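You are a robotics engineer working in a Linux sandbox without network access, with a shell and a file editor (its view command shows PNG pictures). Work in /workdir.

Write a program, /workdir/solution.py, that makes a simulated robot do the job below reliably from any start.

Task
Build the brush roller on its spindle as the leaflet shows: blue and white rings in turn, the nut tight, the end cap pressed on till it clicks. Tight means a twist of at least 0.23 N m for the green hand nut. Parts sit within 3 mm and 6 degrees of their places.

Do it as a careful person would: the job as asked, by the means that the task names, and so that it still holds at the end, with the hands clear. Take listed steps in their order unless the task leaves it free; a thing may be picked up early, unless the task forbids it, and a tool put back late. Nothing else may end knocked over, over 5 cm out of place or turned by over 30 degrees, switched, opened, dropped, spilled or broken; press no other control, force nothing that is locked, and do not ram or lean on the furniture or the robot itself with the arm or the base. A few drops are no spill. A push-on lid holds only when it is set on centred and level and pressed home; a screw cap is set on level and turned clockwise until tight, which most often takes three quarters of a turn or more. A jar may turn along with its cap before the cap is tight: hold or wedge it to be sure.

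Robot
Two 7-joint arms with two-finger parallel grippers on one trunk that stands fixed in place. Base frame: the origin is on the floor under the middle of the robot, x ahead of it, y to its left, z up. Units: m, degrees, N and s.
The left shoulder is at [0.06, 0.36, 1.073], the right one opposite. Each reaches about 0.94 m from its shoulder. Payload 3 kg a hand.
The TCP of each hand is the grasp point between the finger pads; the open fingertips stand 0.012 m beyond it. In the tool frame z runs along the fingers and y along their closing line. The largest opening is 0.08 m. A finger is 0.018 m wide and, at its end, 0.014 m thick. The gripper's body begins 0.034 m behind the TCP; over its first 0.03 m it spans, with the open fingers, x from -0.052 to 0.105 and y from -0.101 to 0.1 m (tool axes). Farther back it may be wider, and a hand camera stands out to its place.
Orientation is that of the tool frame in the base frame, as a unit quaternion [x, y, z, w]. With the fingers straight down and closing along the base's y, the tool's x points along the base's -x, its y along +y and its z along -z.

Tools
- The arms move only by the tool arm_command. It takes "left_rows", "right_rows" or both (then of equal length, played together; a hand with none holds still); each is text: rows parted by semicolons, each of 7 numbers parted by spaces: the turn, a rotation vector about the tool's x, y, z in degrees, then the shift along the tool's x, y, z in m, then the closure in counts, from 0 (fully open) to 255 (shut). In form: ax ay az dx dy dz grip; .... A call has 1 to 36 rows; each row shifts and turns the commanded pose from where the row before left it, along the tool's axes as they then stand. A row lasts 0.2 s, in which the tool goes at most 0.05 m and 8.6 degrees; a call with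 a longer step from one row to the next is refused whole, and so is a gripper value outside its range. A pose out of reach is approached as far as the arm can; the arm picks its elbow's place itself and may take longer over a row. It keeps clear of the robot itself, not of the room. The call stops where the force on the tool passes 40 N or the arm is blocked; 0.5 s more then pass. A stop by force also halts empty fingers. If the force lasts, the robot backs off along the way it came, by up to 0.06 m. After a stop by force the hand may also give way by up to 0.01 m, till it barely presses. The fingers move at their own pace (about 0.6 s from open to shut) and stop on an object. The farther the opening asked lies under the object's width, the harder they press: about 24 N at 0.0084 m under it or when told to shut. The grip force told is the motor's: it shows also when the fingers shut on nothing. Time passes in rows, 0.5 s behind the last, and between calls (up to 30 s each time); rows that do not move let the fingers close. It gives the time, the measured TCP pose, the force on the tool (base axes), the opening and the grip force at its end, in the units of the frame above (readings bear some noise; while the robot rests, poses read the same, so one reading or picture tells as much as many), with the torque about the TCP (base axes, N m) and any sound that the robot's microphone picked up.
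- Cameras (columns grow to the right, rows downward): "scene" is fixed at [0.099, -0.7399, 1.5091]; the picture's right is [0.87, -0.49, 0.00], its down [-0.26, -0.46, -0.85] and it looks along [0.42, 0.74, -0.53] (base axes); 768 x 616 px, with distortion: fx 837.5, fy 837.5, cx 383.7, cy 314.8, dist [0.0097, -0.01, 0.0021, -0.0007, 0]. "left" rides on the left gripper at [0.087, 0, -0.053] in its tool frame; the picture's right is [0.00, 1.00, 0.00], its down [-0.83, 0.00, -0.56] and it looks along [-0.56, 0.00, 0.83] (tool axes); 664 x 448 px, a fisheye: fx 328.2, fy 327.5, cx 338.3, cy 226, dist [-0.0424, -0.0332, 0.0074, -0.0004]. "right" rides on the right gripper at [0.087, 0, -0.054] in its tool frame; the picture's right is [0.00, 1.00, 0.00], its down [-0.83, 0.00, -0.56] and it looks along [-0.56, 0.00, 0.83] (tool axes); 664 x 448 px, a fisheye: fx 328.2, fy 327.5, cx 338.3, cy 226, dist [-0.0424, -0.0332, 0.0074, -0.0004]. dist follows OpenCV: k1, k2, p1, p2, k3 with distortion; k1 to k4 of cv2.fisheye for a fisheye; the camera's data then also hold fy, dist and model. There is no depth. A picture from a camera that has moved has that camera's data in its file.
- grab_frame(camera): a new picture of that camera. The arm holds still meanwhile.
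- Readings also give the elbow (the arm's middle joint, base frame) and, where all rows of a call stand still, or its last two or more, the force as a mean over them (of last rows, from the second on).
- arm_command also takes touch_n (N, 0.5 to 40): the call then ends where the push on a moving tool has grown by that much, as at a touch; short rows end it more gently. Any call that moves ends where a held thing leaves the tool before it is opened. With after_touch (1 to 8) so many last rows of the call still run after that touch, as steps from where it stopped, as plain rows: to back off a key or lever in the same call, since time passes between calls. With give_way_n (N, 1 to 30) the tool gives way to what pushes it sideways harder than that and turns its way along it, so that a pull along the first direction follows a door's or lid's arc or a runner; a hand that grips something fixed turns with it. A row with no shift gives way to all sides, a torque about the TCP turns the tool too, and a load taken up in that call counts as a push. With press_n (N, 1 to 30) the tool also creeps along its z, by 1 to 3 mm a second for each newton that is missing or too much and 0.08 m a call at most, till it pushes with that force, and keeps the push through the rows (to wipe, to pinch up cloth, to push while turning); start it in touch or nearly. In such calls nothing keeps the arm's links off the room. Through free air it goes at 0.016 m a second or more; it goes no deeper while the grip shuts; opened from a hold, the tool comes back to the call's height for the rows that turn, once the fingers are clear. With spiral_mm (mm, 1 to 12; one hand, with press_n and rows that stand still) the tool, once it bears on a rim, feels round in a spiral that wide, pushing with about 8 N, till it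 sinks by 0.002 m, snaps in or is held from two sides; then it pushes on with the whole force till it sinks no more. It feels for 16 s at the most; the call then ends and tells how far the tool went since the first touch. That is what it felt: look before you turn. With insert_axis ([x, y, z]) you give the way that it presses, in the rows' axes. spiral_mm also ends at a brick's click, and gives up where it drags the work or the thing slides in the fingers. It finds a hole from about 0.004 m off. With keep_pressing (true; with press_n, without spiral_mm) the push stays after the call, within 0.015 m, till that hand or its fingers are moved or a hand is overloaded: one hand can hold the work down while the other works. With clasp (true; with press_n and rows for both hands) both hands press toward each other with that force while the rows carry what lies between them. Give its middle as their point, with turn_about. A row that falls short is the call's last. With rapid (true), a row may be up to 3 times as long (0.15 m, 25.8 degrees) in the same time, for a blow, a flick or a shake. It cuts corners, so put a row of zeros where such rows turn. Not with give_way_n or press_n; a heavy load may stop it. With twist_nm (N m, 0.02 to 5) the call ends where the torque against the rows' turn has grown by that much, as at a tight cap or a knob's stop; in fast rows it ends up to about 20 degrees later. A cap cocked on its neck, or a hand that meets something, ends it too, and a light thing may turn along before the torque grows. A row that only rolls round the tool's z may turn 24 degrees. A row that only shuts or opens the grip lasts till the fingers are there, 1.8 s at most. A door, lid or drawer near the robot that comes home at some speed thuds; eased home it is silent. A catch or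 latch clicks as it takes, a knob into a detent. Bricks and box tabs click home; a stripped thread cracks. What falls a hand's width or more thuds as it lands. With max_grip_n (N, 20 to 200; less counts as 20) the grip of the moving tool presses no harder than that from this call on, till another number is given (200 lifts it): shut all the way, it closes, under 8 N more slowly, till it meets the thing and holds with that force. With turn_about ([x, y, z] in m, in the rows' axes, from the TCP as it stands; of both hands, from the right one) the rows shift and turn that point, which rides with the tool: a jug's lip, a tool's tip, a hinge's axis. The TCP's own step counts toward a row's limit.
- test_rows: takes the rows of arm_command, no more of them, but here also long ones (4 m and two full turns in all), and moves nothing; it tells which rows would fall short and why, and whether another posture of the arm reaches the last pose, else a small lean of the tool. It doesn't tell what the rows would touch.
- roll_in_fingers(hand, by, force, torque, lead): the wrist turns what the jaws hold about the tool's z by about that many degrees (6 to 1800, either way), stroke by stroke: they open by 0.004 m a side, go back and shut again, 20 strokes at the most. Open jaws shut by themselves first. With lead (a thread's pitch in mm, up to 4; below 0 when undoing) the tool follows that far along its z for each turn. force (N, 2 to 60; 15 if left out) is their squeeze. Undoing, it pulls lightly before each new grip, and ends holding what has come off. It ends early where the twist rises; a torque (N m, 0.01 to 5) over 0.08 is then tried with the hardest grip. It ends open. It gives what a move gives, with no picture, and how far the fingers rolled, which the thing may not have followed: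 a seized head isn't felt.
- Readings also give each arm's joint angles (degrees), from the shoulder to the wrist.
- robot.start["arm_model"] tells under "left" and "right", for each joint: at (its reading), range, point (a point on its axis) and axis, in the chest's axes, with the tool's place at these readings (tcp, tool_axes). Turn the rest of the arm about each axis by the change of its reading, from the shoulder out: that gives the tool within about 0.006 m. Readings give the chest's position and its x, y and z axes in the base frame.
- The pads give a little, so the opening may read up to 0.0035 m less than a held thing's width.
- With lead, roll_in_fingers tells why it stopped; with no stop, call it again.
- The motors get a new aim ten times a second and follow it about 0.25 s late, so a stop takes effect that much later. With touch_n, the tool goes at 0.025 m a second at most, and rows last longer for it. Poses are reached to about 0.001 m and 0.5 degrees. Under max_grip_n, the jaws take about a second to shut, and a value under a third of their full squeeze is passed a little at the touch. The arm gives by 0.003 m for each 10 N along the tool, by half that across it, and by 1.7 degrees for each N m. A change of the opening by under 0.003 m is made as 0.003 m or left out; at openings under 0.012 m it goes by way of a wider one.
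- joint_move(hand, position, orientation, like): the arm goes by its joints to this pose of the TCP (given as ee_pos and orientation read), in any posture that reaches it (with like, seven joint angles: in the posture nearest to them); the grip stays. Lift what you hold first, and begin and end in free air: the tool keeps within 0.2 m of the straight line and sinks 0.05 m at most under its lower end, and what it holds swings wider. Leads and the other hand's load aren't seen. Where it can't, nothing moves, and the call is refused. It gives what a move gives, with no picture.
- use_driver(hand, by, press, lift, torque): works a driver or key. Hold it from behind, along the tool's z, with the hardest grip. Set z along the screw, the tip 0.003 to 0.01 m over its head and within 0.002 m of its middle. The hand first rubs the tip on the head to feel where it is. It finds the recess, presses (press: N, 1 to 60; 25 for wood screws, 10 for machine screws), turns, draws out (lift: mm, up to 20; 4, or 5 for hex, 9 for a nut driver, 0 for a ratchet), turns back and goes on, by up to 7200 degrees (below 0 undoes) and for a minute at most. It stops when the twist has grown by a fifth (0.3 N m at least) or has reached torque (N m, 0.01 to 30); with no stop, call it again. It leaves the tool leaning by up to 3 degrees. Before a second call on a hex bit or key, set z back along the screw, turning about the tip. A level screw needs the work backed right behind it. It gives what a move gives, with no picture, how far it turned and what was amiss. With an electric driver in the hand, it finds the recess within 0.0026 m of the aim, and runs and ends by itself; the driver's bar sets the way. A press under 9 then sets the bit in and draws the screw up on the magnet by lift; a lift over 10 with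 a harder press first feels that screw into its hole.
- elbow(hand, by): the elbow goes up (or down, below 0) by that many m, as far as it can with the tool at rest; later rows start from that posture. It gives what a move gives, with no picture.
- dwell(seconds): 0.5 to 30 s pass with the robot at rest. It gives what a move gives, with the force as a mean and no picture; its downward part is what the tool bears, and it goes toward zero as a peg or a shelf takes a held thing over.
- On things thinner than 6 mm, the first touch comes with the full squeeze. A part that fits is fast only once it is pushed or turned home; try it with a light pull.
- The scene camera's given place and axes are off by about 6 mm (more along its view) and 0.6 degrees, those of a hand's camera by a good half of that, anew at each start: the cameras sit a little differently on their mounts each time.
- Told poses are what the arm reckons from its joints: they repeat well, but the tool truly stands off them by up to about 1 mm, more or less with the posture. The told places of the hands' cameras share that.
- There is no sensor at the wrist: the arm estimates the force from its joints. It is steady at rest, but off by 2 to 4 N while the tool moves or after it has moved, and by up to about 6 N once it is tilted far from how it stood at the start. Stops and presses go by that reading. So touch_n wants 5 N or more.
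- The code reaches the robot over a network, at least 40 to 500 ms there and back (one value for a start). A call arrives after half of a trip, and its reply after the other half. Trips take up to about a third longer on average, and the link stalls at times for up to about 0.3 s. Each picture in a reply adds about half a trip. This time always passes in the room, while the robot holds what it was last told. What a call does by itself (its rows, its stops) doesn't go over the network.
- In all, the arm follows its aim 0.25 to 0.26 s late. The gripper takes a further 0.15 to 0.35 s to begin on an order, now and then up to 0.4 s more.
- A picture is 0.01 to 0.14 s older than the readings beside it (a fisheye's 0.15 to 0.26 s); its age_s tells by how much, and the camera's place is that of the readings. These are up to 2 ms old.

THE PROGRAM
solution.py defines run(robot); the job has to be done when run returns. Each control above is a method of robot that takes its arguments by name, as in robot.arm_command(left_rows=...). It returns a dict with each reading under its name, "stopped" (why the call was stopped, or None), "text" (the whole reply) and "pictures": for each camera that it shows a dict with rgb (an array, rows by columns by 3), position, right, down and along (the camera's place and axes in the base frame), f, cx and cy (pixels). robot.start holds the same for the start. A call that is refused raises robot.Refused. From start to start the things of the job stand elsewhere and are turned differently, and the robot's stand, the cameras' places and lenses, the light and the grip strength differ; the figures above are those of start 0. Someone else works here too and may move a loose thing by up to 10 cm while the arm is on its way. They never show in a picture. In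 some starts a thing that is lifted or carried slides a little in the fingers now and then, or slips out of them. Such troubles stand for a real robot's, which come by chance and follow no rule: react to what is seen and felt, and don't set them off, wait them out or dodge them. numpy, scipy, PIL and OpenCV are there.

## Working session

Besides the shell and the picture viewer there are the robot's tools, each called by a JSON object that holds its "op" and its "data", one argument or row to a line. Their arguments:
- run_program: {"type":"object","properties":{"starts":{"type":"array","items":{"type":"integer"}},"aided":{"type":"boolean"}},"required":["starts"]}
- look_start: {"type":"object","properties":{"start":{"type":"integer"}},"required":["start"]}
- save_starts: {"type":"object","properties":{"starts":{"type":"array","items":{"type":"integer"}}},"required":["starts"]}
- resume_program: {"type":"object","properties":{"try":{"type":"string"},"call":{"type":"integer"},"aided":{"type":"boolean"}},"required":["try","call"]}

Start 0 reads:
t: 0.0
left_ee_pos: [0.5601, 0.4134, 1.038]
left_orientation: [0.0, 1.0, 0.0, -0.001]
left_force: [0.0, 0.0, 0.0]
left_moment: [0.0, 0.0, 0.0]
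left_width: 0.08
left_grasp_force: 0.1
left_joint angles: [-8.2, -5.4, 2.1, 130.0, 0.2, 55.4, -6.2]
left_elbow: [0.1119, 0.3649, 1.3949]
right_ee_pos: [0.4082, -0.0471, 1.1042]
right_orientation: [-0.002, 1.0, 0.0, 0.002]
right_force: [0.0, 0.0, 0.0]
right_moment: [0.0, 0.0, 0.0]
right_width: 0.08
right_grasp_force: 0.0
right_joint angles: [33.4, -15.3, 8.0, 130.3, 2.2, 64.7, 40.0]
right_elbow: [0.0499, -0.3529, 1.3993]
chest position: [-0.0002, 0.0001, 1.073]
chest axes: [[1.0, 0.0004, 0.0], [-0.0004, 1.0, 0.0], [0.0, 0.0, 1.0]]
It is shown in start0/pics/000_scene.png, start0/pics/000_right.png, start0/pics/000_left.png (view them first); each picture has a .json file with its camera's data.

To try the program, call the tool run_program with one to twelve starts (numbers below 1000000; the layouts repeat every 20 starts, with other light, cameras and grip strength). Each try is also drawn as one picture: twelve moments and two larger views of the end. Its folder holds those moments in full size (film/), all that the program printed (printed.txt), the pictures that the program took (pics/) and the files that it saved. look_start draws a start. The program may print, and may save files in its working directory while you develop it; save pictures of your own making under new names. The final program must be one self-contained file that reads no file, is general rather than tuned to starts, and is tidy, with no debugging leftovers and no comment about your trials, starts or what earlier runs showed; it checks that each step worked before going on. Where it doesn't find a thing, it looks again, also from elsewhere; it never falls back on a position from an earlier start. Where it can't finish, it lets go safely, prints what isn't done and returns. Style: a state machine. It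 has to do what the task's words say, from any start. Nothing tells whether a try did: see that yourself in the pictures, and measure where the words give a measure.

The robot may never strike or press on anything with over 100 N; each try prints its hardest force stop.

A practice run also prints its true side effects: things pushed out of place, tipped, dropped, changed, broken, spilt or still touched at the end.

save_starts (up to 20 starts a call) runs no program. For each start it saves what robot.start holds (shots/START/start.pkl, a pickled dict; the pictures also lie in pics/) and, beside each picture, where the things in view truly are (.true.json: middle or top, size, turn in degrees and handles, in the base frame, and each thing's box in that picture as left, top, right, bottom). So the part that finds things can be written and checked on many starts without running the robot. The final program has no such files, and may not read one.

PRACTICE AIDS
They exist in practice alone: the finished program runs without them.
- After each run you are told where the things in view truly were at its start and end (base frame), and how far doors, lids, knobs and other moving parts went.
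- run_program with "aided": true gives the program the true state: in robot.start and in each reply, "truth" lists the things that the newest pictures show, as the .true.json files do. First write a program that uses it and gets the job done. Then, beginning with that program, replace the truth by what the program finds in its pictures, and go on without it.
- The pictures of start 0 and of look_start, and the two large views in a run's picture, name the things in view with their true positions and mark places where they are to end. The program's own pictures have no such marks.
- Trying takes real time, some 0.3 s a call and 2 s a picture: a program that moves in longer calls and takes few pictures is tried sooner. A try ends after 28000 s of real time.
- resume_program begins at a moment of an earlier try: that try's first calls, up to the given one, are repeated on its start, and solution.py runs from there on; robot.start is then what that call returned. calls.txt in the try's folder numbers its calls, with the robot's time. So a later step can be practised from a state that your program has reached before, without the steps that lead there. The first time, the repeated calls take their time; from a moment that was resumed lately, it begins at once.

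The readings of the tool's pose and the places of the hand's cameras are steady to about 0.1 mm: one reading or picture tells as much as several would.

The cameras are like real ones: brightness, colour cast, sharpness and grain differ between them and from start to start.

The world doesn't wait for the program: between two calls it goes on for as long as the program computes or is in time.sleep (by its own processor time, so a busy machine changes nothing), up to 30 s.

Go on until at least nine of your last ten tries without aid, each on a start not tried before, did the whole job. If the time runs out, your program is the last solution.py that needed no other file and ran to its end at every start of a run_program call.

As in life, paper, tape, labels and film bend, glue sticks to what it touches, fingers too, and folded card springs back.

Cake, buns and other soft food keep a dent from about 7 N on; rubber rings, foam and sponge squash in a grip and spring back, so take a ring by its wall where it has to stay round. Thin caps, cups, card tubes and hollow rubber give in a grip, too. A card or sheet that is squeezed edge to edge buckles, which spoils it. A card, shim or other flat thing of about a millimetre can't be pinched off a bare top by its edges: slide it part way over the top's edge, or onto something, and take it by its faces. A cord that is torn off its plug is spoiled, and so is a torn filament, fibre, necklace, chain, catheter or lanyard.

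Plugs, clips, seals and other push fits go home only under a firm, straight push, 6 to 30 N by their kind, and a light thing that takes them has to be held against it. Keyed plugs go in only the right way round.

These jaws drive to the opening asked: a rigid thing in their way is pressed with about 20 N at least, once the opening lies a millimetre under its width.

```bash
cd /workdir; ls -laR . | head -60; cat start0/pics/*.json; nproc; free -g; python3 -c "import cv2, scipy, numpy; print(cv2.__version__, scipy.__version__, numpy.__version__)"
```

```text
.:
total 16
drwxr-xr-x  4 agent agent 4096 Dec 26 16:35 .
drwxr-xr-x 22 root  root  4096 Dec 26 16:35 ..
drwxr-xr-x  2 agent agent 4096 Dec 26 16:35 pics
drwxr-xr-x  3 agent agent 4096 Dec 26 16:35 start0

./pics:
total 8
drwxr-xr-x 2 agent agent 4096 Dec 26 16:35 .
drwxr-xr-x 4 agent agent 4096 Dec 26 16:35 ..

./start0:
total 12
drwxr-xr-x 3 agent agent 4096 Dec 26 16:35 .
drwxr-xr-x 4 agent agent 4096 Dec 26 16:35 ..
drwxr-xr-x 2 agent agent 4096 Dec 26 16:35 pics

./start0/pics:
total 1600
drwxr-xr-x 2 agent agent   4096 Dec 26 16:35 .
drwxr-xr-x 3 agent agent   4096 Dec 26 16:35 ..
-rw-r--r-- 1 agent agent    273 Jan  1  1970 000_left.json
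-rw-r--r-- 1 agent agent 466754 Jan  1  1970 000_left.png
-rw-r--r-- 1 agent agent    274 Jan  1  1970 000_right.json
-rw-r--r-- 1 agent agent 466590 Jan  1  1970 000_right.png
-rw-r--r-- 1 agent agent    273 Jan  1  1970 000_scene.json
-rw-r--r-- 1 agent agent 683288 Jan  1  1970 000_scene.png
{"position": [0.4729, 0.4132, 1.0921], "right": [-0.0011, 1.0, 0.0011], "down": [0.8281, 0.0002, 0.5606], "along": [0.5606, 0.0016, -0.8281], "f": 328.2, "cx": 338.3, "cy": 226.0, "fy": 327.5, "dist": [-0.0424, -0.0332, 0.0074, -0.0004], "model": "fisheye", "age_s": 0.226}{"position": [0.3217, -0.0469, 1.1572], "right": [-0.0039, 1.0, 0.0011], "down": [0.8257, 0.0026, 0.5641], "along": [0.5641, 0.0031, -0.8257], "f": 328.2, "cx": 338.3, "cy": 226.0, "fy": 327.5, "dist": [-0.0424, -0.0332, 0.0074, -0.0004], "model": "fisheye", "age_s": 0.243}{"position": [0.099, -0.7399, 1.5091], "right": [0.8703, -0.4925, 0.0], "down": [-0.259, -0.4578, -0.8505], "along": [0.4188, 0.7402, -0.526], "f": 837.5, "cx": 383.7, "cy": 314.8, "fy": 837.5, "dist": [0.0097, -0.01, 0.0021, -0.0007, 0], "model": "radial", "age_s": 0.087}2
               total        used        free      shared  buff/cache   available
Mem:               3           0           3           0           0           3
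Swap:              0           0           0
4.12.0 1.16.1 2.3.5
```

View /workdir/start0/pics/000_scene.png

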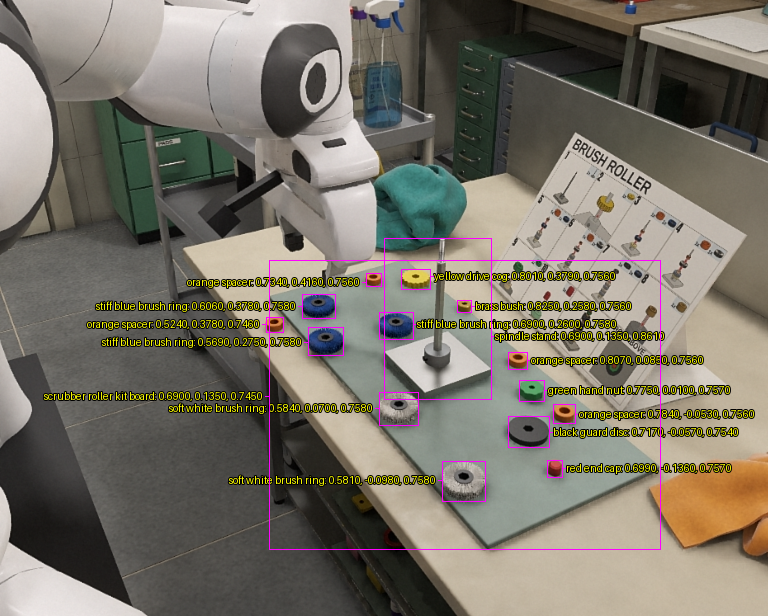

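View /workdir/start0/pics/000_right.png

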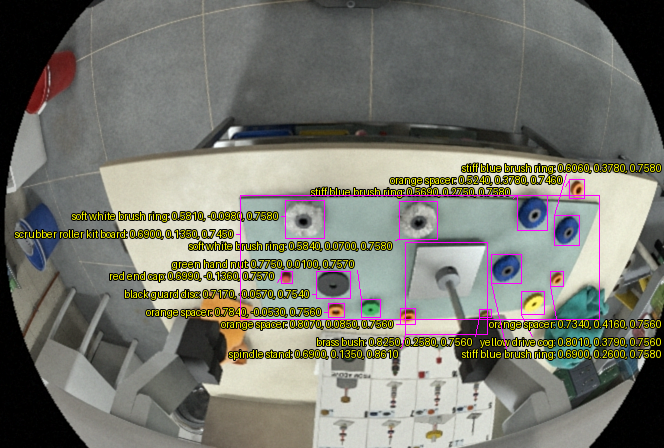

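View /workdir/start0/pics/000_left.png

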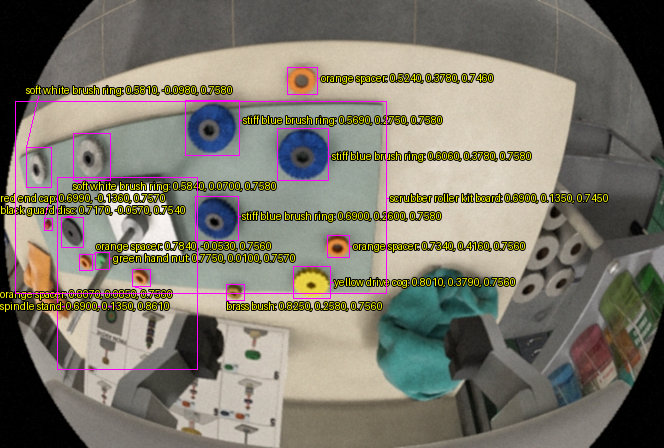

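{"op": "save_starts", "data": {
  "starts": [0,1,2,3,4,5,6,7,8,9,10,11,12,13,14,15,16,17,18,19]
}}

```text
shots/0: start.pkl, pics/000_scene.true.json, pics/000_right.true.json, pics/000_left.true.json
shots/1: start.pkl, pics/000_scene.true.json, pics/000_right.true.json, pics/000_left.true.json
shots/2: start.pkl, pics/000_scene.true.json, pics/000_right.true.json, pics/000_left.true.json
shots/3: start.pkl, pics/000_scene.true.json, pics/000_right.true.json, pics/000_left.true.json
shots/4: start.pkl, pics/000_scene.true.json, pics/000_right.true.json, pics/000_left.true.json
shots/5: start.pkl, pics/000_scene.true.json, pics/000_right.true.json, pics/000_left.true.json
shots/6: start.pkl, pics/000_scene.true.json, pics/000_right.true.json, pics/000_left.true.json
shots/7: start.pkl, pics/000_scene.true.json, pics/000_right.true.json, pics/000_left.true.json
shots/8: start.pkl, pics/000_scene.true.json, pics/000_right.true.json, pics/000_left.true.json
shots/9: start.pkl, pics/000_scene.true.json, pics/000_right.true.json, pics/000_left.true.json
shots/10: start.pkl, pics/000_scene.true.json, pics/000_right.true.json, pics/000_left.true.json
shots/11: start.pkl, pics/000_scene.true.json, pics/000_right.true.json, pics/000_left.true.json
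shots/12: start.pkl, pics/000_scene.true.json, pics/000_right.true.json, pics/000_left.true.json
shots/13: start.pkl, pics/000_scene.true.json, pics/000_right.true.json, pics/000_left.true.json
shots/14: start.pkl, pics/000_scene.true.json, pics/000_right.true.json, pics/000_left.true.json
shots/15: start.pkl, pics/000_scene.true.json, pics/000_right.true.json, pics/000_left.true.json
shots/16: start.pkl, pics/000_scene.true.json, pics/000_right.true.json, pics/000_left.true.json
shots/17: start.pkl, pics/000_scene.true.json, pics/000_right.true.json, pics/000_left.true.json
shots/18: start.pkl, pics/000_scene.true.json, pics/000_right.true.json, pics/000_left.true.json
shots/19: start.pkl, pics/000_scene.true.json, pics/000_right.true.json, pics/000_left.true.json
```

```bash
cd /workdir; ls -R shots/0; cat shots/0/pics/000_scene.true.json; python3 -c "
import pickle
d=pickle.load(open('shots/0/start.pkl','rb'))
for k,v in d.items():
    if k=='pictures':
        for c,p in v.items(): print(c,{a:(b if a!='rgb' else b.shape) for a,b in p.items()})
    else: print(k,repr(v))
"
```

```text
shots/0:
pics
start.pkl

shots/0/pics:
000_left.json
000_left.png
000_left.true.json
000_right.json
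000_right.png
000_right.true.json
000_scene.json
000_scene.png
000_scene.true.json
{"time_s": 0.0, "things": [{"name": "yellow drive cog", "centre": [0.801, 0.379, 0.756], "size": [0.051, 0.052, 0.012], "yaw": 89.0, "tilt": 0, "foot_top_z": [0.75, 0.762], "box": [401, 269, 430, 289]}, {"name": "stiff blue brush ring", "centre": [0.569, 0.275, 0.758], "size": [0.055, 0.056, 0.016], "yaw": -74.0, "tilt": 0, "foot_top_z": [0.75, 0.766], "box": [308, 327, 343, 355]}, {"name": "orange spacer", "centre": [0.734, 0.416, 0.756], "size": [0.029, 0.029, 0.012], "yaw": -75.0, "tilt": 0, "foot_top_z": [0.75, 0.762], "box": [366, 273, 381, 286]}, {"name": "soft white brush ring", "centre": [0.584, 0.07, 0.758], "size": [0.055, 0.056, 0.016], "yaw": -168.0, "tilt": 0, "foot_top_z": [0.75, 0.766], "box": [379, 392, 418, 425]}, {"name": "orange spacer", "centre": [0.524, 0.378, 0.746], "size": [0.029, 0.029, 0.012], "yaw": -8.0, "tilt": 0, "foot_top_z": [0.74, 0.752], "box": [266, 317, 283, 332]}, {"name": "stiff blue brush ring", "centre": [0.69, 0.26, 0.758], "size": [0.055, 0.056, 0.016], "yaw": -90.0, "tilt": 0, "foot_top_z": [0.75, 0.766], "box": [379, 312, 413, 339]}, {"name": "orange spacer", "centre": [0.807, 0.085, 0.756], "size": [0.029, 0.029, 0.012], "yaw": -121.0, "tilt": 0, "foot_top_z": [0.75, 0.762], "box": [508, 352, 527, 369]}, {"name": "soft white brush ring", "centre": [0.581, -0.098, 0.758], "size": [0.055, 0.056, 0.016], "yaw": -22.0, "tilt": 0, "foot_top_z": [0.75, 0.766], "box": [442, 461, 485, 501]}, {"name": "orange spacer", "centre": [0.784, -0.053, 0.756], "size": [0.029, 0.029, 0.012], "yaw": 80.0, "tilt": 0, "foot_top_z": [0.75, 0.762], "box": [553, 404, 575, 423]}, {"name": "stiff blue brush ring", "centre": [0.606, 0.378, 0.758], "size": [0.055, 0.056, 0.016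], "yaw": -23.0, "tilt": 0, "foot_top_z": [0.75, 0.766], "box": [302, 294, 335, 318]}, {"name": "black guard disc", "centre": [0.717, -0.057, 0.754], "size": [0.055, 0.056, 0.009], "yaw": 115.0, "tilt": 0, "foot_top_z": [0.75, 0.759], "box": [508, 416, 549, 447]}, {"name": "brass bush", "centre": [0.825, 0.258, 0.756], "size": [0.024, 0.024, 0.012], "yaw": -131.0, "tilt": 0, "foot_top_z": [0.75, 0.762], "box": [457, 300, 471, 312]}, {"name": "green hand nut", "centre": [0.775, 0.01, 0.757], "size": [0.036, 0.036, 0.015], "yaw": -90.0, "tilt": 0, "foot_top_z": [0.75, 0.765], "box": [519, 380, 544, 401]}, {"name": "red end cap", "centre": [0.699, -0.136, 0.757], "size": [0.017, 0.017, 0.015], "yaw": 104.0, "tilt": 0, "foot_top_z": [0.75, 0.765], "box": [547, 460, 562, 477]}, {"name": "spindle stand", "centre": [0.69, 0.135, 0.861], "size": [0.12, 0.12, 0.223], "yaw": -90.0, "tilt": 0, "foot_top_z": [0.75, 0.973], "box": [384, 238, 491, 399]}, {"name": "scrubber roller kit board", "centre": [0.69, 0.135, 0.745], "size": [0.66, 0.28, 0.01], "yaw": -90.0, "tilt": 0, "foot_top_z": [0.74, 0.75], "box": [269, 260, 660, 549]}]}stopped None
text 't: 0.0\nleft_ee_pos: [0.5601, 0.4134, 1.038]\nleft_orientation: [0.0, 1.0, 0.0, -0.001]\nleft_force: [0.0, 0.0, 0.0]\nleft_moment: [0.0, 0.0, 0.0]\nleft_width: 0.08\nleft_grasp_force: 0.1\nleft_joint angles: [-8.2, -5.4, 2.1, 130.0, 0.2, 55.4, -6.2]\nleft_elbow: [0.1119, 0.3649, 1.3949]\nright_ee_pos: [0.4082, -0.0471, 1.1042]\nright_orientation: [-0.002, 1.0, 0.0, 0.002]\nright_force: [0.0, 0.0, 0.0]\nright_moment: [0.0, 0.0, 0.0]\nright_width: 0.08\nright_grasp_force: 0.0\nright_joint angles: [33.4, -15.3, 8.0, 130.3, 2.2, 64.7, 40.0]\nright_elbow: [0.0499, -0.3529, 1.3993]\nchest position: [-0.0002, 0.0001, 1.073]\nchest axes: [[1.0, 0.0004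, 0.0], [-0.0004, 1.0, 0.0], [0.0, 0.0, 1.0]]'
t 0.0
left_ee_pos [0.5601, 0.4134, 1.038]
left_orientation [0.0, 1.0, 0.0, -0.001]
left_force [0.0, 0.0, 0.0]
left_moment [0.0, 0.0, 0.0]
left_width 0.08
left_grasp_force 0.1
left_joint angles [-8.2, -5.4, 2.1, 130.0, 0.2, 55.4, -6.2]
left_elbow [0.1119, 0.3649, 1.3949]
right_ee_pos [0.4082, -0.0471, 1.1042]
right_orientation [-0.002, 1.0, 0.0, 0.002]
right_force [0.0, 0.0, 0.0]
right_moment [0.0, 0.0, 0.0]
right_width 0.08
right_grasp_force 0.0
right_joint angles [33.4, -15.3, 8.0, 130.3, 2.2, 64.7, 40.0]
right_elbow [0.0499, -0.3529, 1.3993]
chest position [-0.0002, 0.0001, 1.073]
chest axes [[1.0, 0.0004, 0.0], [-0.0004, 1.0, 0.0], [0.0, 0.0, 1.0]]
scene {'position': array([ 0.099 , -0.7399,  1.5091]), 'right': array([ 0.8703, -0.4925,  0.    ]), 'down': array([-0.259 , -0.4578, -0.8505]), 'along': array([ 0.4188,  0.7402, -0.526 ]), 'f': 837.5, 'cx': 383.7, 'cy': 314.8, 'fy': 837.5, 'dist': array([ 0.0097, -0.01  ,  0.0021, -0.0007,  0.    ]), 'model': 'radial', 'age_s': 0.087, 'rgb': (616, 768, 3)}
right {'position': array([ 0.3217, -0.0469,  1.1572]), 'right': array([-0.0039,  1.    ,  0.0011]), 'down': array([0.8257, 0.0026, 0.5641]), 'along': array([ 0.5641,  0.0031, -0.8257]), 'f': 328.2, 'cx': 338.3, 'cy': 226.0, 'fy': 327.5, 'dist': array([-0.0424, -0.0332,  0.0074, -0.0004]), 'model': 'fisheye', 'age_s': 0.243, 'rgb': (448, 664, 3)}
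left {'position': array([0.4729, 0.4132, 1.0921]), 'right': array([-0.0011,  1.    ,  0.0011]), 'down': array([8.281e-01, 2.000e-04, 5.606e-01]), 'along': array([ 0.5606,  0.0016, -0.8281]), 'f': 328.2, 'cx': 338.3, 'cy': 226.0, 'fy': 327.5, 'dist': array([-0.0424, -0.0332,  0.0074, -0.0004]), 'model': 'fisheye', 'age_s': 0.226, 'rgb': (448, 664, 3)}
arm_model {'left': {'at': [-8.17, -5.36, 2.08, 129.97, 0.23, 55.44, -6.24], 'range': [[-164.0, 164.0], [-99.0, 99.0], [-164.0, 164.0], [6.0, 174.0], [-164.0, 164.0], [-33.0, 179.0], [-209.0, 119.0]], 'point': [[0.06, 0.36, 0.0], [0.06, 0.36, 0.0], [0.0308, 0.3558, 0.3146], [0.1125, 0.3645, 0.3223], [0.4732, 0.4036, 0.1721], [0.4732, 0.4036, 0.1721], [0.5606, 0.4132, 0.065]], 'axis': [[0.0, 0.0, -1.0], [-0.1422, 0.9898, 0.0], [0.0925, 0.0133, -0.9956], [-0.1063, 0.9943, 0.0034], [-0.8181, -0.0894, 0.5681], [-0.1086, 0.9941, 0.0], [0.001, 0.0001, 1.0]], 'slides': [False, False, False, False, False, False, False], 'tcp': [0.5605, 0.4131, -0.035], 'tool_axes': [[-1.0, 0.0, 0.001], [0.0, 1.0, -0.0001], [-0.001, -0.0001, -1.0]]}, 'right': {'at': [33.38, -15.33, 7.99, 130.33, 2.21, 64.75, 39.96], 'range': [[-164.0, 164.0], [-99.0, 99.0], [-164.0, 164.0], [6.0, 174.0], [-164.0, 164.0], [-33.0, 179.0], [-209.0, 119.0]], 'point': [[0.06, -0.36, 0.0], [0.06, -0.36, 0.0], [-0.0098, -0.406, 0.3048], [0.0497, -0.3531, 0.3264], [0.3403, -0.104, 0.238], [0.3403, -0.104, 0.238], [0.4079, -0.0473, 0.1312]], 'axis': [[0.0, 0.0, 1.0], [-0.5502, 0.835, 0.0], [-0.2208, -0.1455, 0.9644], [-0.6567, 0.7532, -0.0367], [0.6926, 0.5832, -0.4245], [-0.6447, 0.7644, -0.0018], [0.0029, 0.0001, -1.0]], 'slides': [False, False, False, False, False, False, False], 'tcp': [0.4082, -0.0473, 0.0312], 'tool_axes': [[-1.0, -0.0032, -0.0029], [-0.0032, 1.0, 0.0001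], [0.0029, 0.0001, -1.0]]}}
```

```bash
cd /workdir; mkdir -p dev; python3 -c "
import cv2,numpy as np
for name,rng in (('a',range(0,6)),('b',range(6,12)),('c',range(12,18))):
    ims=[cv2.imread(f'shots/{i}/pics/000_scene.png') for i in rng]
    cv2.imwrite(f'dev/scene_{name}.png',np.vstack([np.hstack(ims[:3]),np.hstack(ims[3:])]))
"
```

```text
(no output)
```

View /workdir/dev/scene_a.png

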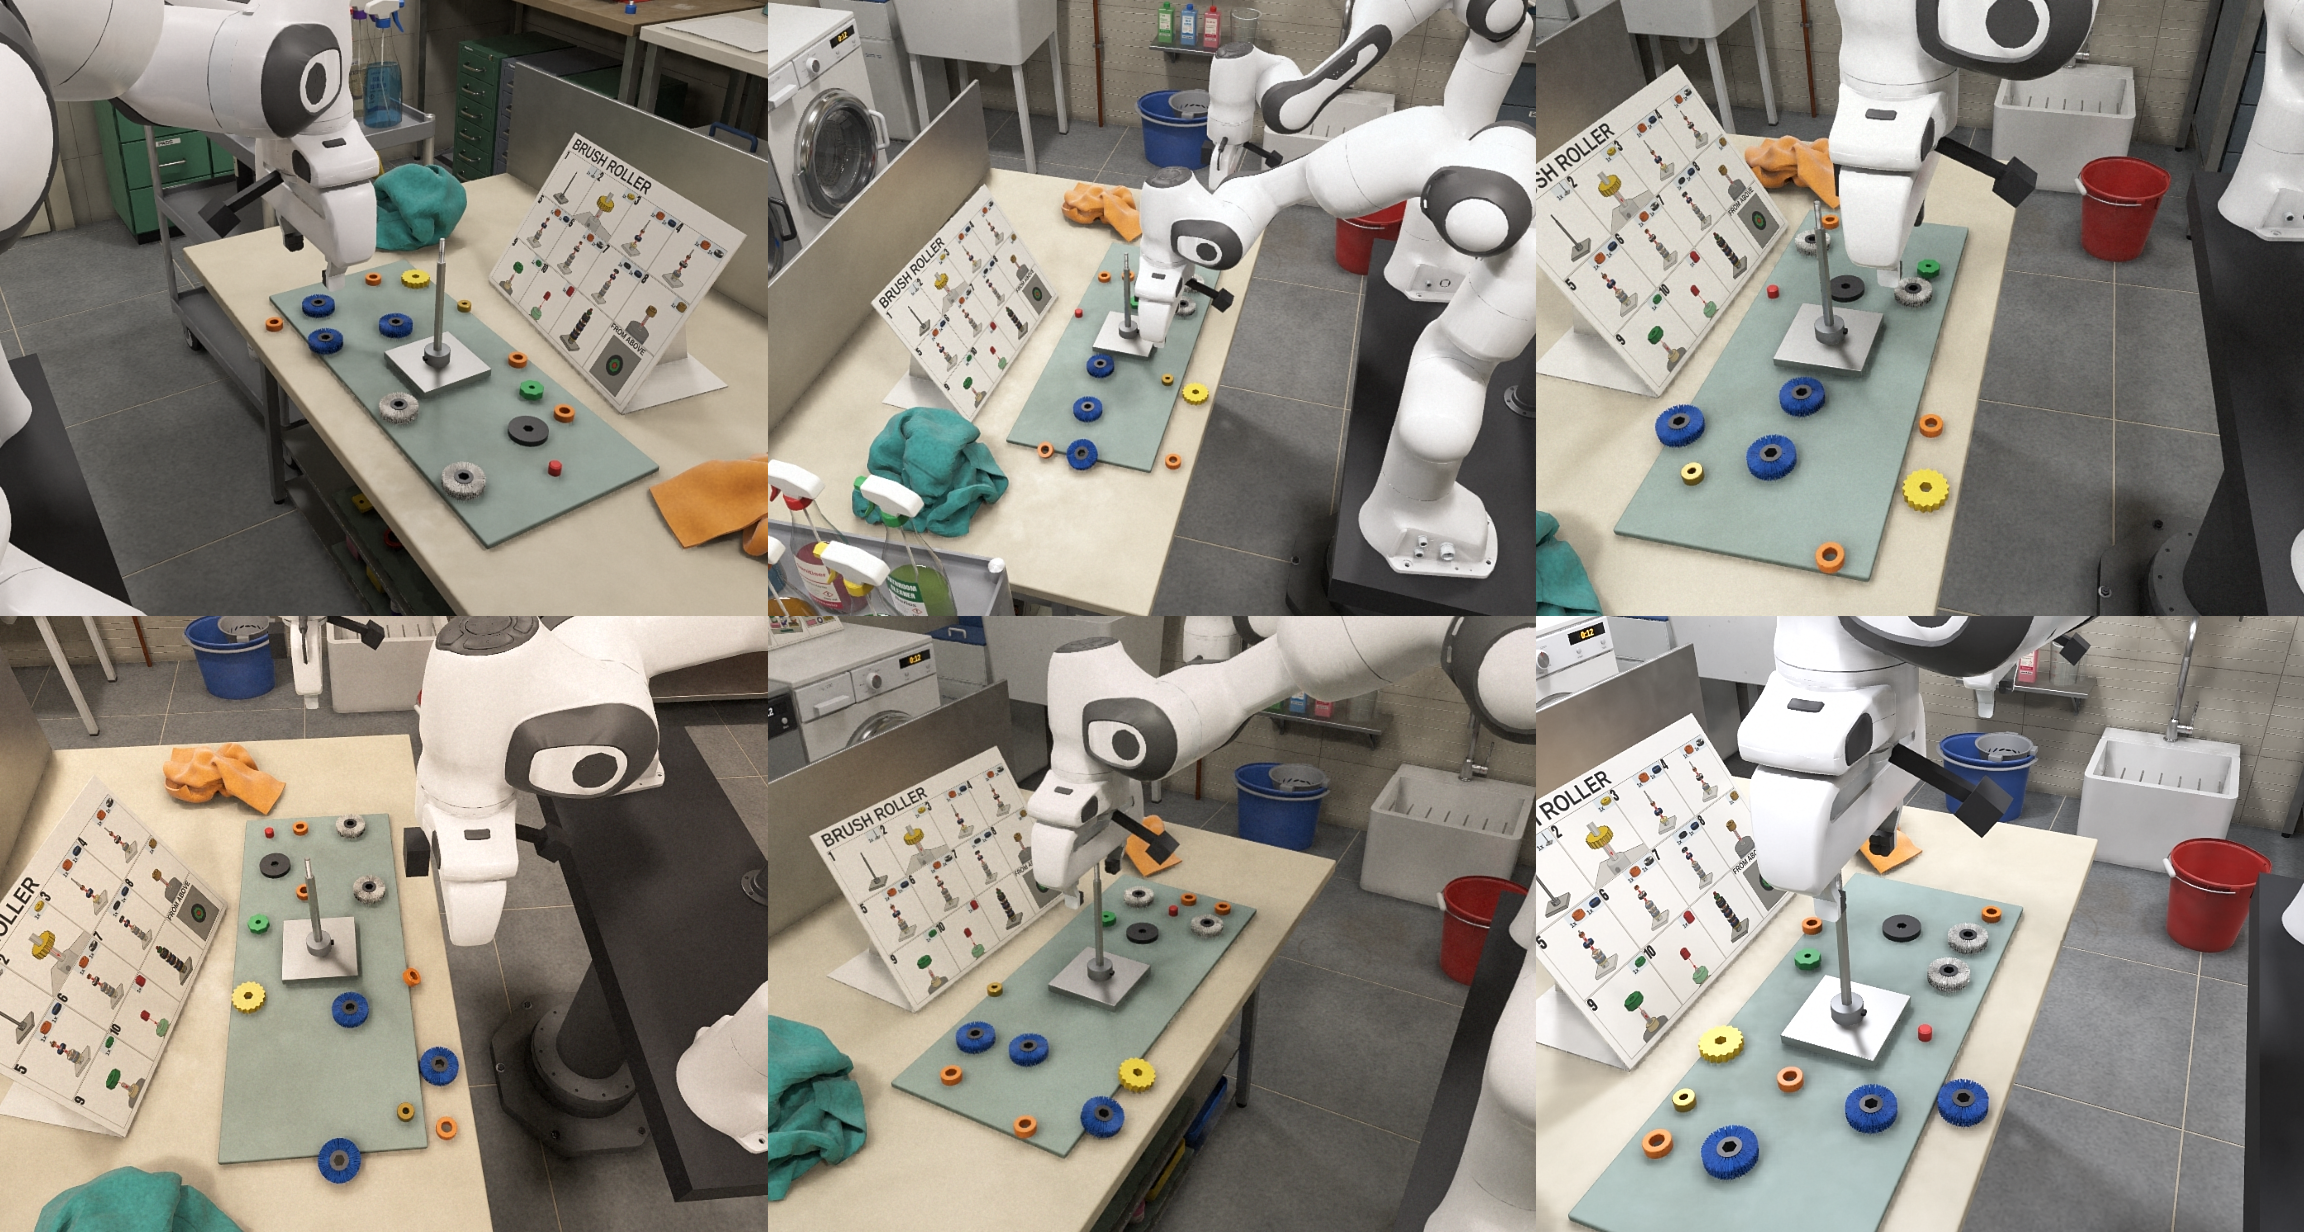

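View /workdir/dev/scene_b.png

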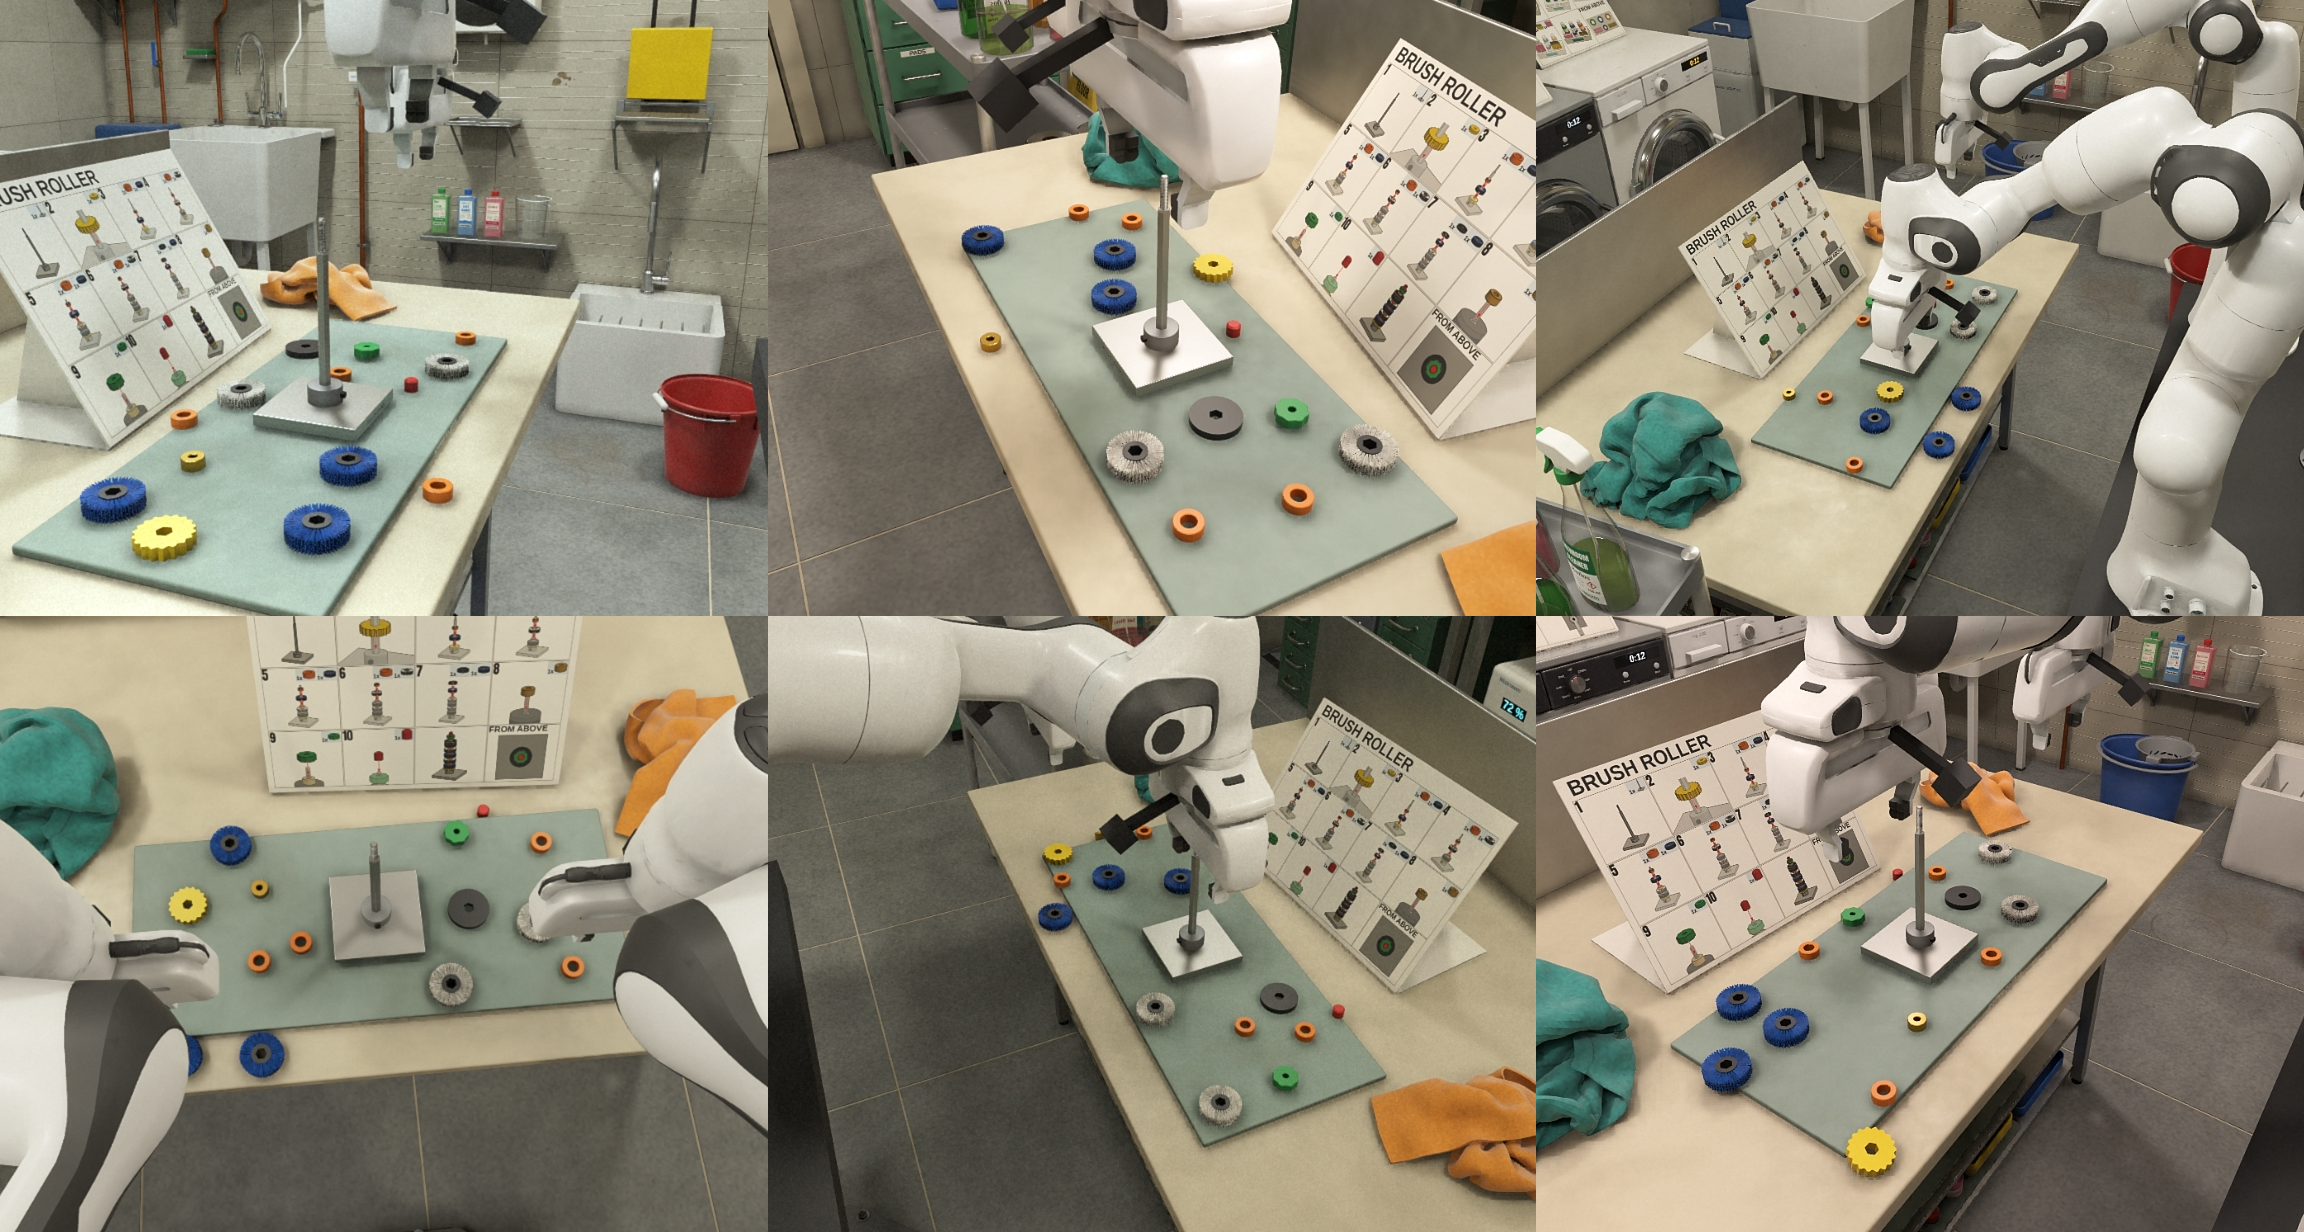

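```bash
cd /workdir; python3 -c "
import json,pickle
for i in range(20):
    th={}
    for c in ('scene','left','right'):
        for t in json.load(open(f'shots/{i}/pics/000_{c}.true.json'))['things']:
            th[(t['name'],tuple(t['centre']))]=t
    d=pickle.load(open(f'shots/{i}/start.pkl','rb'))
    from collections import Counter
    st=[t for t in th.values() if 'stand' in t['name']][0]
    bd=[t for t in th.values() if 'board' in t['name']][0]
    print(i,dict(Counter(k[0].split()[-1] if 'ring' not in k[0] else k[0].split()[1] for k in th)))
    print('   ',st['centre'],st['size'],st['yaw'],st['foot_top_z'],bd['centre'],bd['size'],bd['yaw'],d['left_ee_pos'],d['right_ee_pos'],d['chest position'],d['pictures']['scene']['position'])
"
```

```text
0 {'cog': 1, 'blue': 3, 'spacer': 4, 'white': 2, 'disc': 1, 'bush': 1, 'nut': 1, 'cap': 1, 'stand': 1, 'board': 1}
    [0.69, 0.135, 0.861] [0.12, 0.12, 0.223] -90.0 [0.75, 0.973] [0.69, 0.135, 0.745] [0.66, 0.28, 0.01] -90.0 [0.5601, 0.4134, 1.038] [0.4082, -0.0471, 1.1042] [-0.0002, 0.0001, 1.073] [ 0.099  -0.7399  1.5091]
1 {'cog': 1, 'blue': 3, 'spacer': 4, 'white': 2, 'disc': 1, 'bush': 1, 'nut': 1, 'cap': 1, 'stand': 1, 'board': 1}
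    [0.64, 0.035, 0.861] [0.12, 0.12, 0.223] -90.0 [0.75, 0.973] [0.64, 0.035, 0.745] [0.66, 0.28, 0.01] -90.0 [0.5006, 0.2567, 1.0121] [0.4872, -0.1726, 1.0351] [-0.0002, 0.0002, 1.0732] [0.2383 1.2955 1.9246]
2 {'cog': 1, 'blue': 3, 'spacer': 4, 'white': 2, 'disc': 1, 'bush': 1, 'nut': 1, 'cap': 1, 'stand': 1, 'board': 1}
    [0.69, 0.135, 0.861] [0.12, 0.12, 0.223] -90.0 [0.75, 0.973] [0.69, 0.135, 0.745] [0.66, 0.28, 0.01] -90.0 [0.5421, 0.3274, 1.0653] [0.5519, -0.1807, 1.0928] [0.0, -0.0002, 1.0731] [0.4175 0.8561 1.4206]
3 {'cog': 1, 'blue': 3, 'spacer': 4, 'white': 2, 'disc': 1, 'bush': 1, 'nut': 1, 'cap': 1, 'stand': 1, 'board': 1}
    [0.64, 0.085, 0.861] [0.12, 0.12, 0.223] -90.0 [0.75, 0.973] [0.64, 0.085, 0.745] [0.66, 0.28, 0.01] -90.0 [0.4759, 0.2633, 1.0926] [0.6228, -0.178, 1.0779] [-0.0001, -0.0002, 1.0731] [0.5773 0.6799 1.5831]
4 {'cog': 1, 'blue': 3, 'spacer': 4, 'white': 2, 'disc': 1, 'bush': 1, 'nut': 1, 'cap': 1, 'stand': 1, 'board': 1}
    [0.69, 0.135, 0.861] [0.12, 0.12, 0.223] -90.0 [0.75, 0.973] [0.69, 0.135, 0.745] [0.66, 0.28, 0.01] -90.0 [0.5991, 0.2917, 1.0412] [0.6576, -0.1796, 1.0795] [-0.0, -0.0, 1.0729] [0.1263 1.0652 1.5422]
5 {'cog': 1, 'blue': 3, 'spacer': 4, 'white': 2, 'disc': 1, 'bush': 1, 'nut': 1, 'cap': 1, 'stand': 1, 'board': 1}
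    [0.64, 0.085, 0.861] [0.12, 0.12, 0.223] -90.0 [0.75, 0.973] [0.64, 0.085, 0.745] [0.66, 0.28, 0.01] -90.0 [0.5309, 0.2615, 1.098] [0.563, -0.2429, 1.0655] [-0.0, 0.0, 1.073] [0.3244 0.6915 1.3811]
6 {'cog': 1, 'blue': 3, 'spacer': 4, 'white': 2, 'disc': 1, 'bush': 1, 'nut': 1, 'cap': 1, 'stand': 1, 'board': 1}
    [0.64, -0.015, 0.861] [0.12, 0.12, 0.223] -90.0 [0.75, 0.973] [0.64, -0.015, 0.745] [0.66, 0.28, 0.01] -90.0 [0.4997, 0.1456, 1.0954] [0.6207, -0.2846, 1.0113] [-0.0, -0.0, 1.0729] [0.2867 0.7739 1.139 ]
7 {'cog': 1, 'blue': 3, 'spacer': 4, 'white': 2, 'disc': 1, 'bush': 1, 'nut': 1, 'cap': 1, 'stand': 1, 'board': 1}
    [0.64, 0.035, 0.861] [0.12, 0.12, 0.223] -90.0 [0.75, 0.973] [0.64, 0.035, 0.745] [0.66, 0.28, 0.01] -90.0 [0.6419, 0.2088, 1.0073] [0.5154, -0.1879, 1.1093] [0.0001, -0.0, 1.073] [ 0.3098 -0.6035  1.3456]Traceback (most recent call last):
  File "<string>", line 11, in <module>
    bd=[t for t in th.values() if 'board' in t['name']][0]
       ~~~~~~~~~~~~~~~~~~~~~~~~~~~~~~~~~~~~~~~~~~~~~~~~^^^
IndexError: list index out of range
```

```bash
cd /workdir; cat > dev/truth.py <<'E'
import json,pickle
def things(i):
    th={}
    for c in ('scene','left','right'):
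        for t in json.load(open(f'/workdir/shots/{i}/pics/000_{c}.true.json'))['things']:
            th[(t['name'],tuple(t['centre']))]=t
    return list(th.values())
def start(i): return pickle.load(open(f'/workdir/shots/{i}/start.pkl','rb'))
E
cd dev; python3 -c "
from truth import *
import numpy as np
for i in range(20):
    th=things(i); d=start(i)
    st=[t for t in th if 'stand' in t['name']][0]
    print(i,len(th),st['centre'],st['size'],st['yaw'],st['foot_top_z'],d['left_ee_pos'],d['right_ee_pos'])
    P=[t for t in th if 'stand' not in t['name'] and 'board' not in t['name']]
    for t in P:
        c=np.array(t['centre'])
        if t['tilt'] : print('      TILT',t['name'],t['centre'],t['tilt'],t['foot_top_z'])
    print('     ',' '.join(f\"{t['name'].split()[1][:2]}({t['centre'][0]-st['centre'][0]:.2f},{t['centre'][1]-st['centre'][1]:.2f}){'*' if t['foot_top_z'][0]<0.745 else ''}\" for t in sorted(P,key=lambda t:t['name'])))
    m=min((np.linalg.norm(np.array(a['centre'][:2])-b['centre'][:2])-a['size'][0]/2-b['size'][0]/2,a['name'],b['name']) for a in P for b in P if a is not b)
    print('      min gap',m)
"
cd ..; python3 -c "
import cv2
a=cv2.imread('shots/7/pics/000_scene.png')[30:450,490:768]
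b=cv2.imread('shots/9/pics/000_scene.png')[0:190,240:600]
c=cv2.imread('shots/11/pics/000_scene.png')[100:390,0:360]
cv2.imwrite('dev/l1.png',cv2.resize(b,None,fx=4,fy=4,interpolation=cv2.INTER_CUBIC))
cv2.imwrite('dev/l2.png',cv2.resize(c,None,fx=4,fy=4,interpolation=cv2.INTER_CUBIC))
"
```

```text
0 16 [0.69, 0.135, 0.861] [0.12, 0.12, 0.223] -90.0 [0.75, 0.973] [0.5601, 0.4134, 1.038] [0.4082, -0.0471, 1.1042]
      gu(0.03,-0.19) bu(0.14,0.12) ha(0.09,-0.12) sp(0.04,0.28) sp(-0.17,0.24)* sp(0.12,-0.05) sp(0.09,-0.19) en(0.01,-0.27) wh(-0.11,-0.07) wh(-0.11,-0.23) bl(-0.12,0.14) bl(0.00,0.12) bl(-0.08,0.24) dr(0.11,0.24)
      min gap (np.float64(0.025119296778199404), 'orange spacer', 'black guard disc')
1 16 [0.64, 0.035, 0.861] [0.12, 0.12, 0.223] -90.0 [0.75, 0.973] [0.5006, 0.2567, 1.0121] [0.4872, -0.1726, 1.0351]
      TILT stiff blue brush ring [0.628, 0.368, 0.757] 21 [0.739, 0.776]
      TILT orange spacer [0.697, 0.372, 0.753] 32 [0.737, 0.768]
      gu(-0.04,-0.29) bu(-0.11,0.11) ha(0.01,-0.11) sp(0.06,0.34)* sp(-0.17,0.30)* sp(0.11,-0.18) sp(0.06,-0.20) en(0.13,-0.04) wh(-0.09,-0.12) wh(-0.09,-0.21) bl(-0.01,0.33)* bl(0.03,0.10) bl(0.01,0.22) dr(-0.17,0.12)*
      min gap (np.float64(0.025085940913275397), 'brass bush', 'yellow drive cog')
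2 16 [0.69, 0.135, 0.861] [0.12, 0.12, 0.223] -90.0 [0.75, 0.973] [0.5421, 0.3274, 1.0653] [0.5519, -0.1807, 1.0928]
      gu(0.01,-0.12) bu(0.09,0.25) ha(-0.10,-0.19) sp(-0.10,0.32) sp(-0.16,0.12)* sp(-0.03,-0.24) sp(0.09,-0.29) en(0.12,-0.09) wh(-0.09,-0.12) wh(0.10,-0.22) bl(0.01,0.21) bl(0.00,0.11) bl(0.13,0.19) dr(-0.17,0.21)*
      min gap (np.float64(0.01648386886924694), 'soft white brush ring', 'green hand nut')
3 16 [0.64, 0.085, 0.861] [0.12, 0.12, 0.223] -90.0 [0.75, 0.973] [0.4759, 0.2633, 1.0926] [0.6228, -0.178, 1.0779]
      TILT stiff blue brush ring [0.619, 0.426, 0.755] 16 [0.74, 0.771]
      TILT orange spacer [0.495, 0.147, 0.754] 38 [0.74, 0.767]
      gu(0.08,-0.20) bu(-0.11,0.28) ha(0.10,-0.06) sp(-0.17,0.31)* sp(-0.15,0.06)* sp(0.03,-0.29) sp(0.03,-0.13) en(0.09,-0.28) wh(-0.06,-0.29) wh(-0.09,-0.12) bl(-0.02,0.34)* bl(-0.05,0.12) bl(-0.17,0.21)* dr(0.11,0.08)
      min gap (np.float64(0.03219412236331681), 'brass bush', 'orange spacer')
4 16 [0.69, 0.135, 0.861] [0.12, 0.12, 0.223] -90.0 [0.75, 0.973] [0.5991, 0.2917, 1.0412] [0.6576, -0.1796, 1.0795]
      TILT yellow drive cog [0.537, 0.3, 0.753] 15 [0.738, 0.767]
      TILT stiff blue brush ring [0.538, 0.392, 0.755] 15 [0.738, 0.772]
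      gu(0.00,-0.15) bu(0.13,0.10) ha(0.08,-0.16) sp(-0.07,0.32) sp(0.07,0.29) sp(-0.09,-0.29) sp(-0.02,-0.29) en(-0.01,-0.24) wh(-0.09,-0.22) wh(0.06,-0.25) bl(0.09,0.21) bl(0.00,0.20) bl(-0.15,0.26)* dr(-0.15,0.16)*
      min gap (np.float64(0.02748762224545736), 'orange spacer', 'red end cap')
5 16 [0.64, 0.085, 0.861] [0.12, 0.12, 0.223] -90.0 [0.75, 0.973] [0.5309, 0.2615, 1.098] [0.563, -0.2429, 1.0655]
      gu(0.01,-0.21) bu(0.11,0.18) ha(0.10,-0.09) sp(0.10,0.23) sp(0.02,0.11) sp(-0.10,-0.28) sp(0.13,-0.16) en(-0.10,-0.01) wh(-0.09,-0.12) wh(-0.09,-0.21) bl(-0.17,0.07)* bl(-0.08,0.12) bl(0.03,0.22) dr(0.12,0.09)
      min gap (np.float64(0.029999999999999995), 'soft white brush ring', 'soft white brush ring')
6 16 [0.64, -0.015, 0.861] [0.12, 0.12, 0.223] -90.0 [0.75, 0.973] [0.4997, 0.1456, 1.0954] [0.6207, -0.2846, 1.0113]
      gu(0.11,-0.18) bu(0.07,0.16) ha(0.02,-0.19) sp(-0.17,0.12)* sp(0.13,0.08) sp(-0.09,-0.29) sp(0.02,-0.10) en(-0.07,-0.10) wh(0.11,-0.00) wh(-0.09,-0.17) bl(-0.09,0.23) bl(0.10,0.25) bl(-0.08,0.12) dr(0.02,0.29)
      min gap (np.float64(0.03067197858303577), 'stiff blue brush ring', 'yellow drive cog')
7 16 [0.64, 0.035, 0.861] [0.12, 0.12, 0.223] -90.0 [0.75, 0.973] [0.6419, 0.2088, 1.0073] [0.5154, -0.1879, 1.1093]
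      gu(0.00,-0.12) bu(-0.17,0.10)* ha(0.07,-0.16) sp(0.03,0.32) sp(0.09,0.27) sp(-0.09,-0.23) sp(0.01,-0.25) en(0.09,-0.01) wh(0.11,-0.23) wh(-0.10,-0.14) bl(-0.01,0.11) bl(-0.11,0.31) bl(0.03,0.20) dr(0.13,0.11)
      min gap (np.float64(0.03237810988975011), 'black guard disc', 'green hand nut')
8 16 [0.64, 0.035, 0.861] [0.12, 0.12, 0.223] -90.0 [0.75, 0.973] [0.5023, 0.2696, 1.0032] [0.6417, -0.2774, 1.0403]Traceback (most recent call last):
  File "<string>", line 11, in <module>
    if t['tilt'] : print('      TILT',t['name'],t['centre'],t['tilt'],t['foot_top_z'])
       ~^^^^^^^^
KeyError: 'tilt'
```

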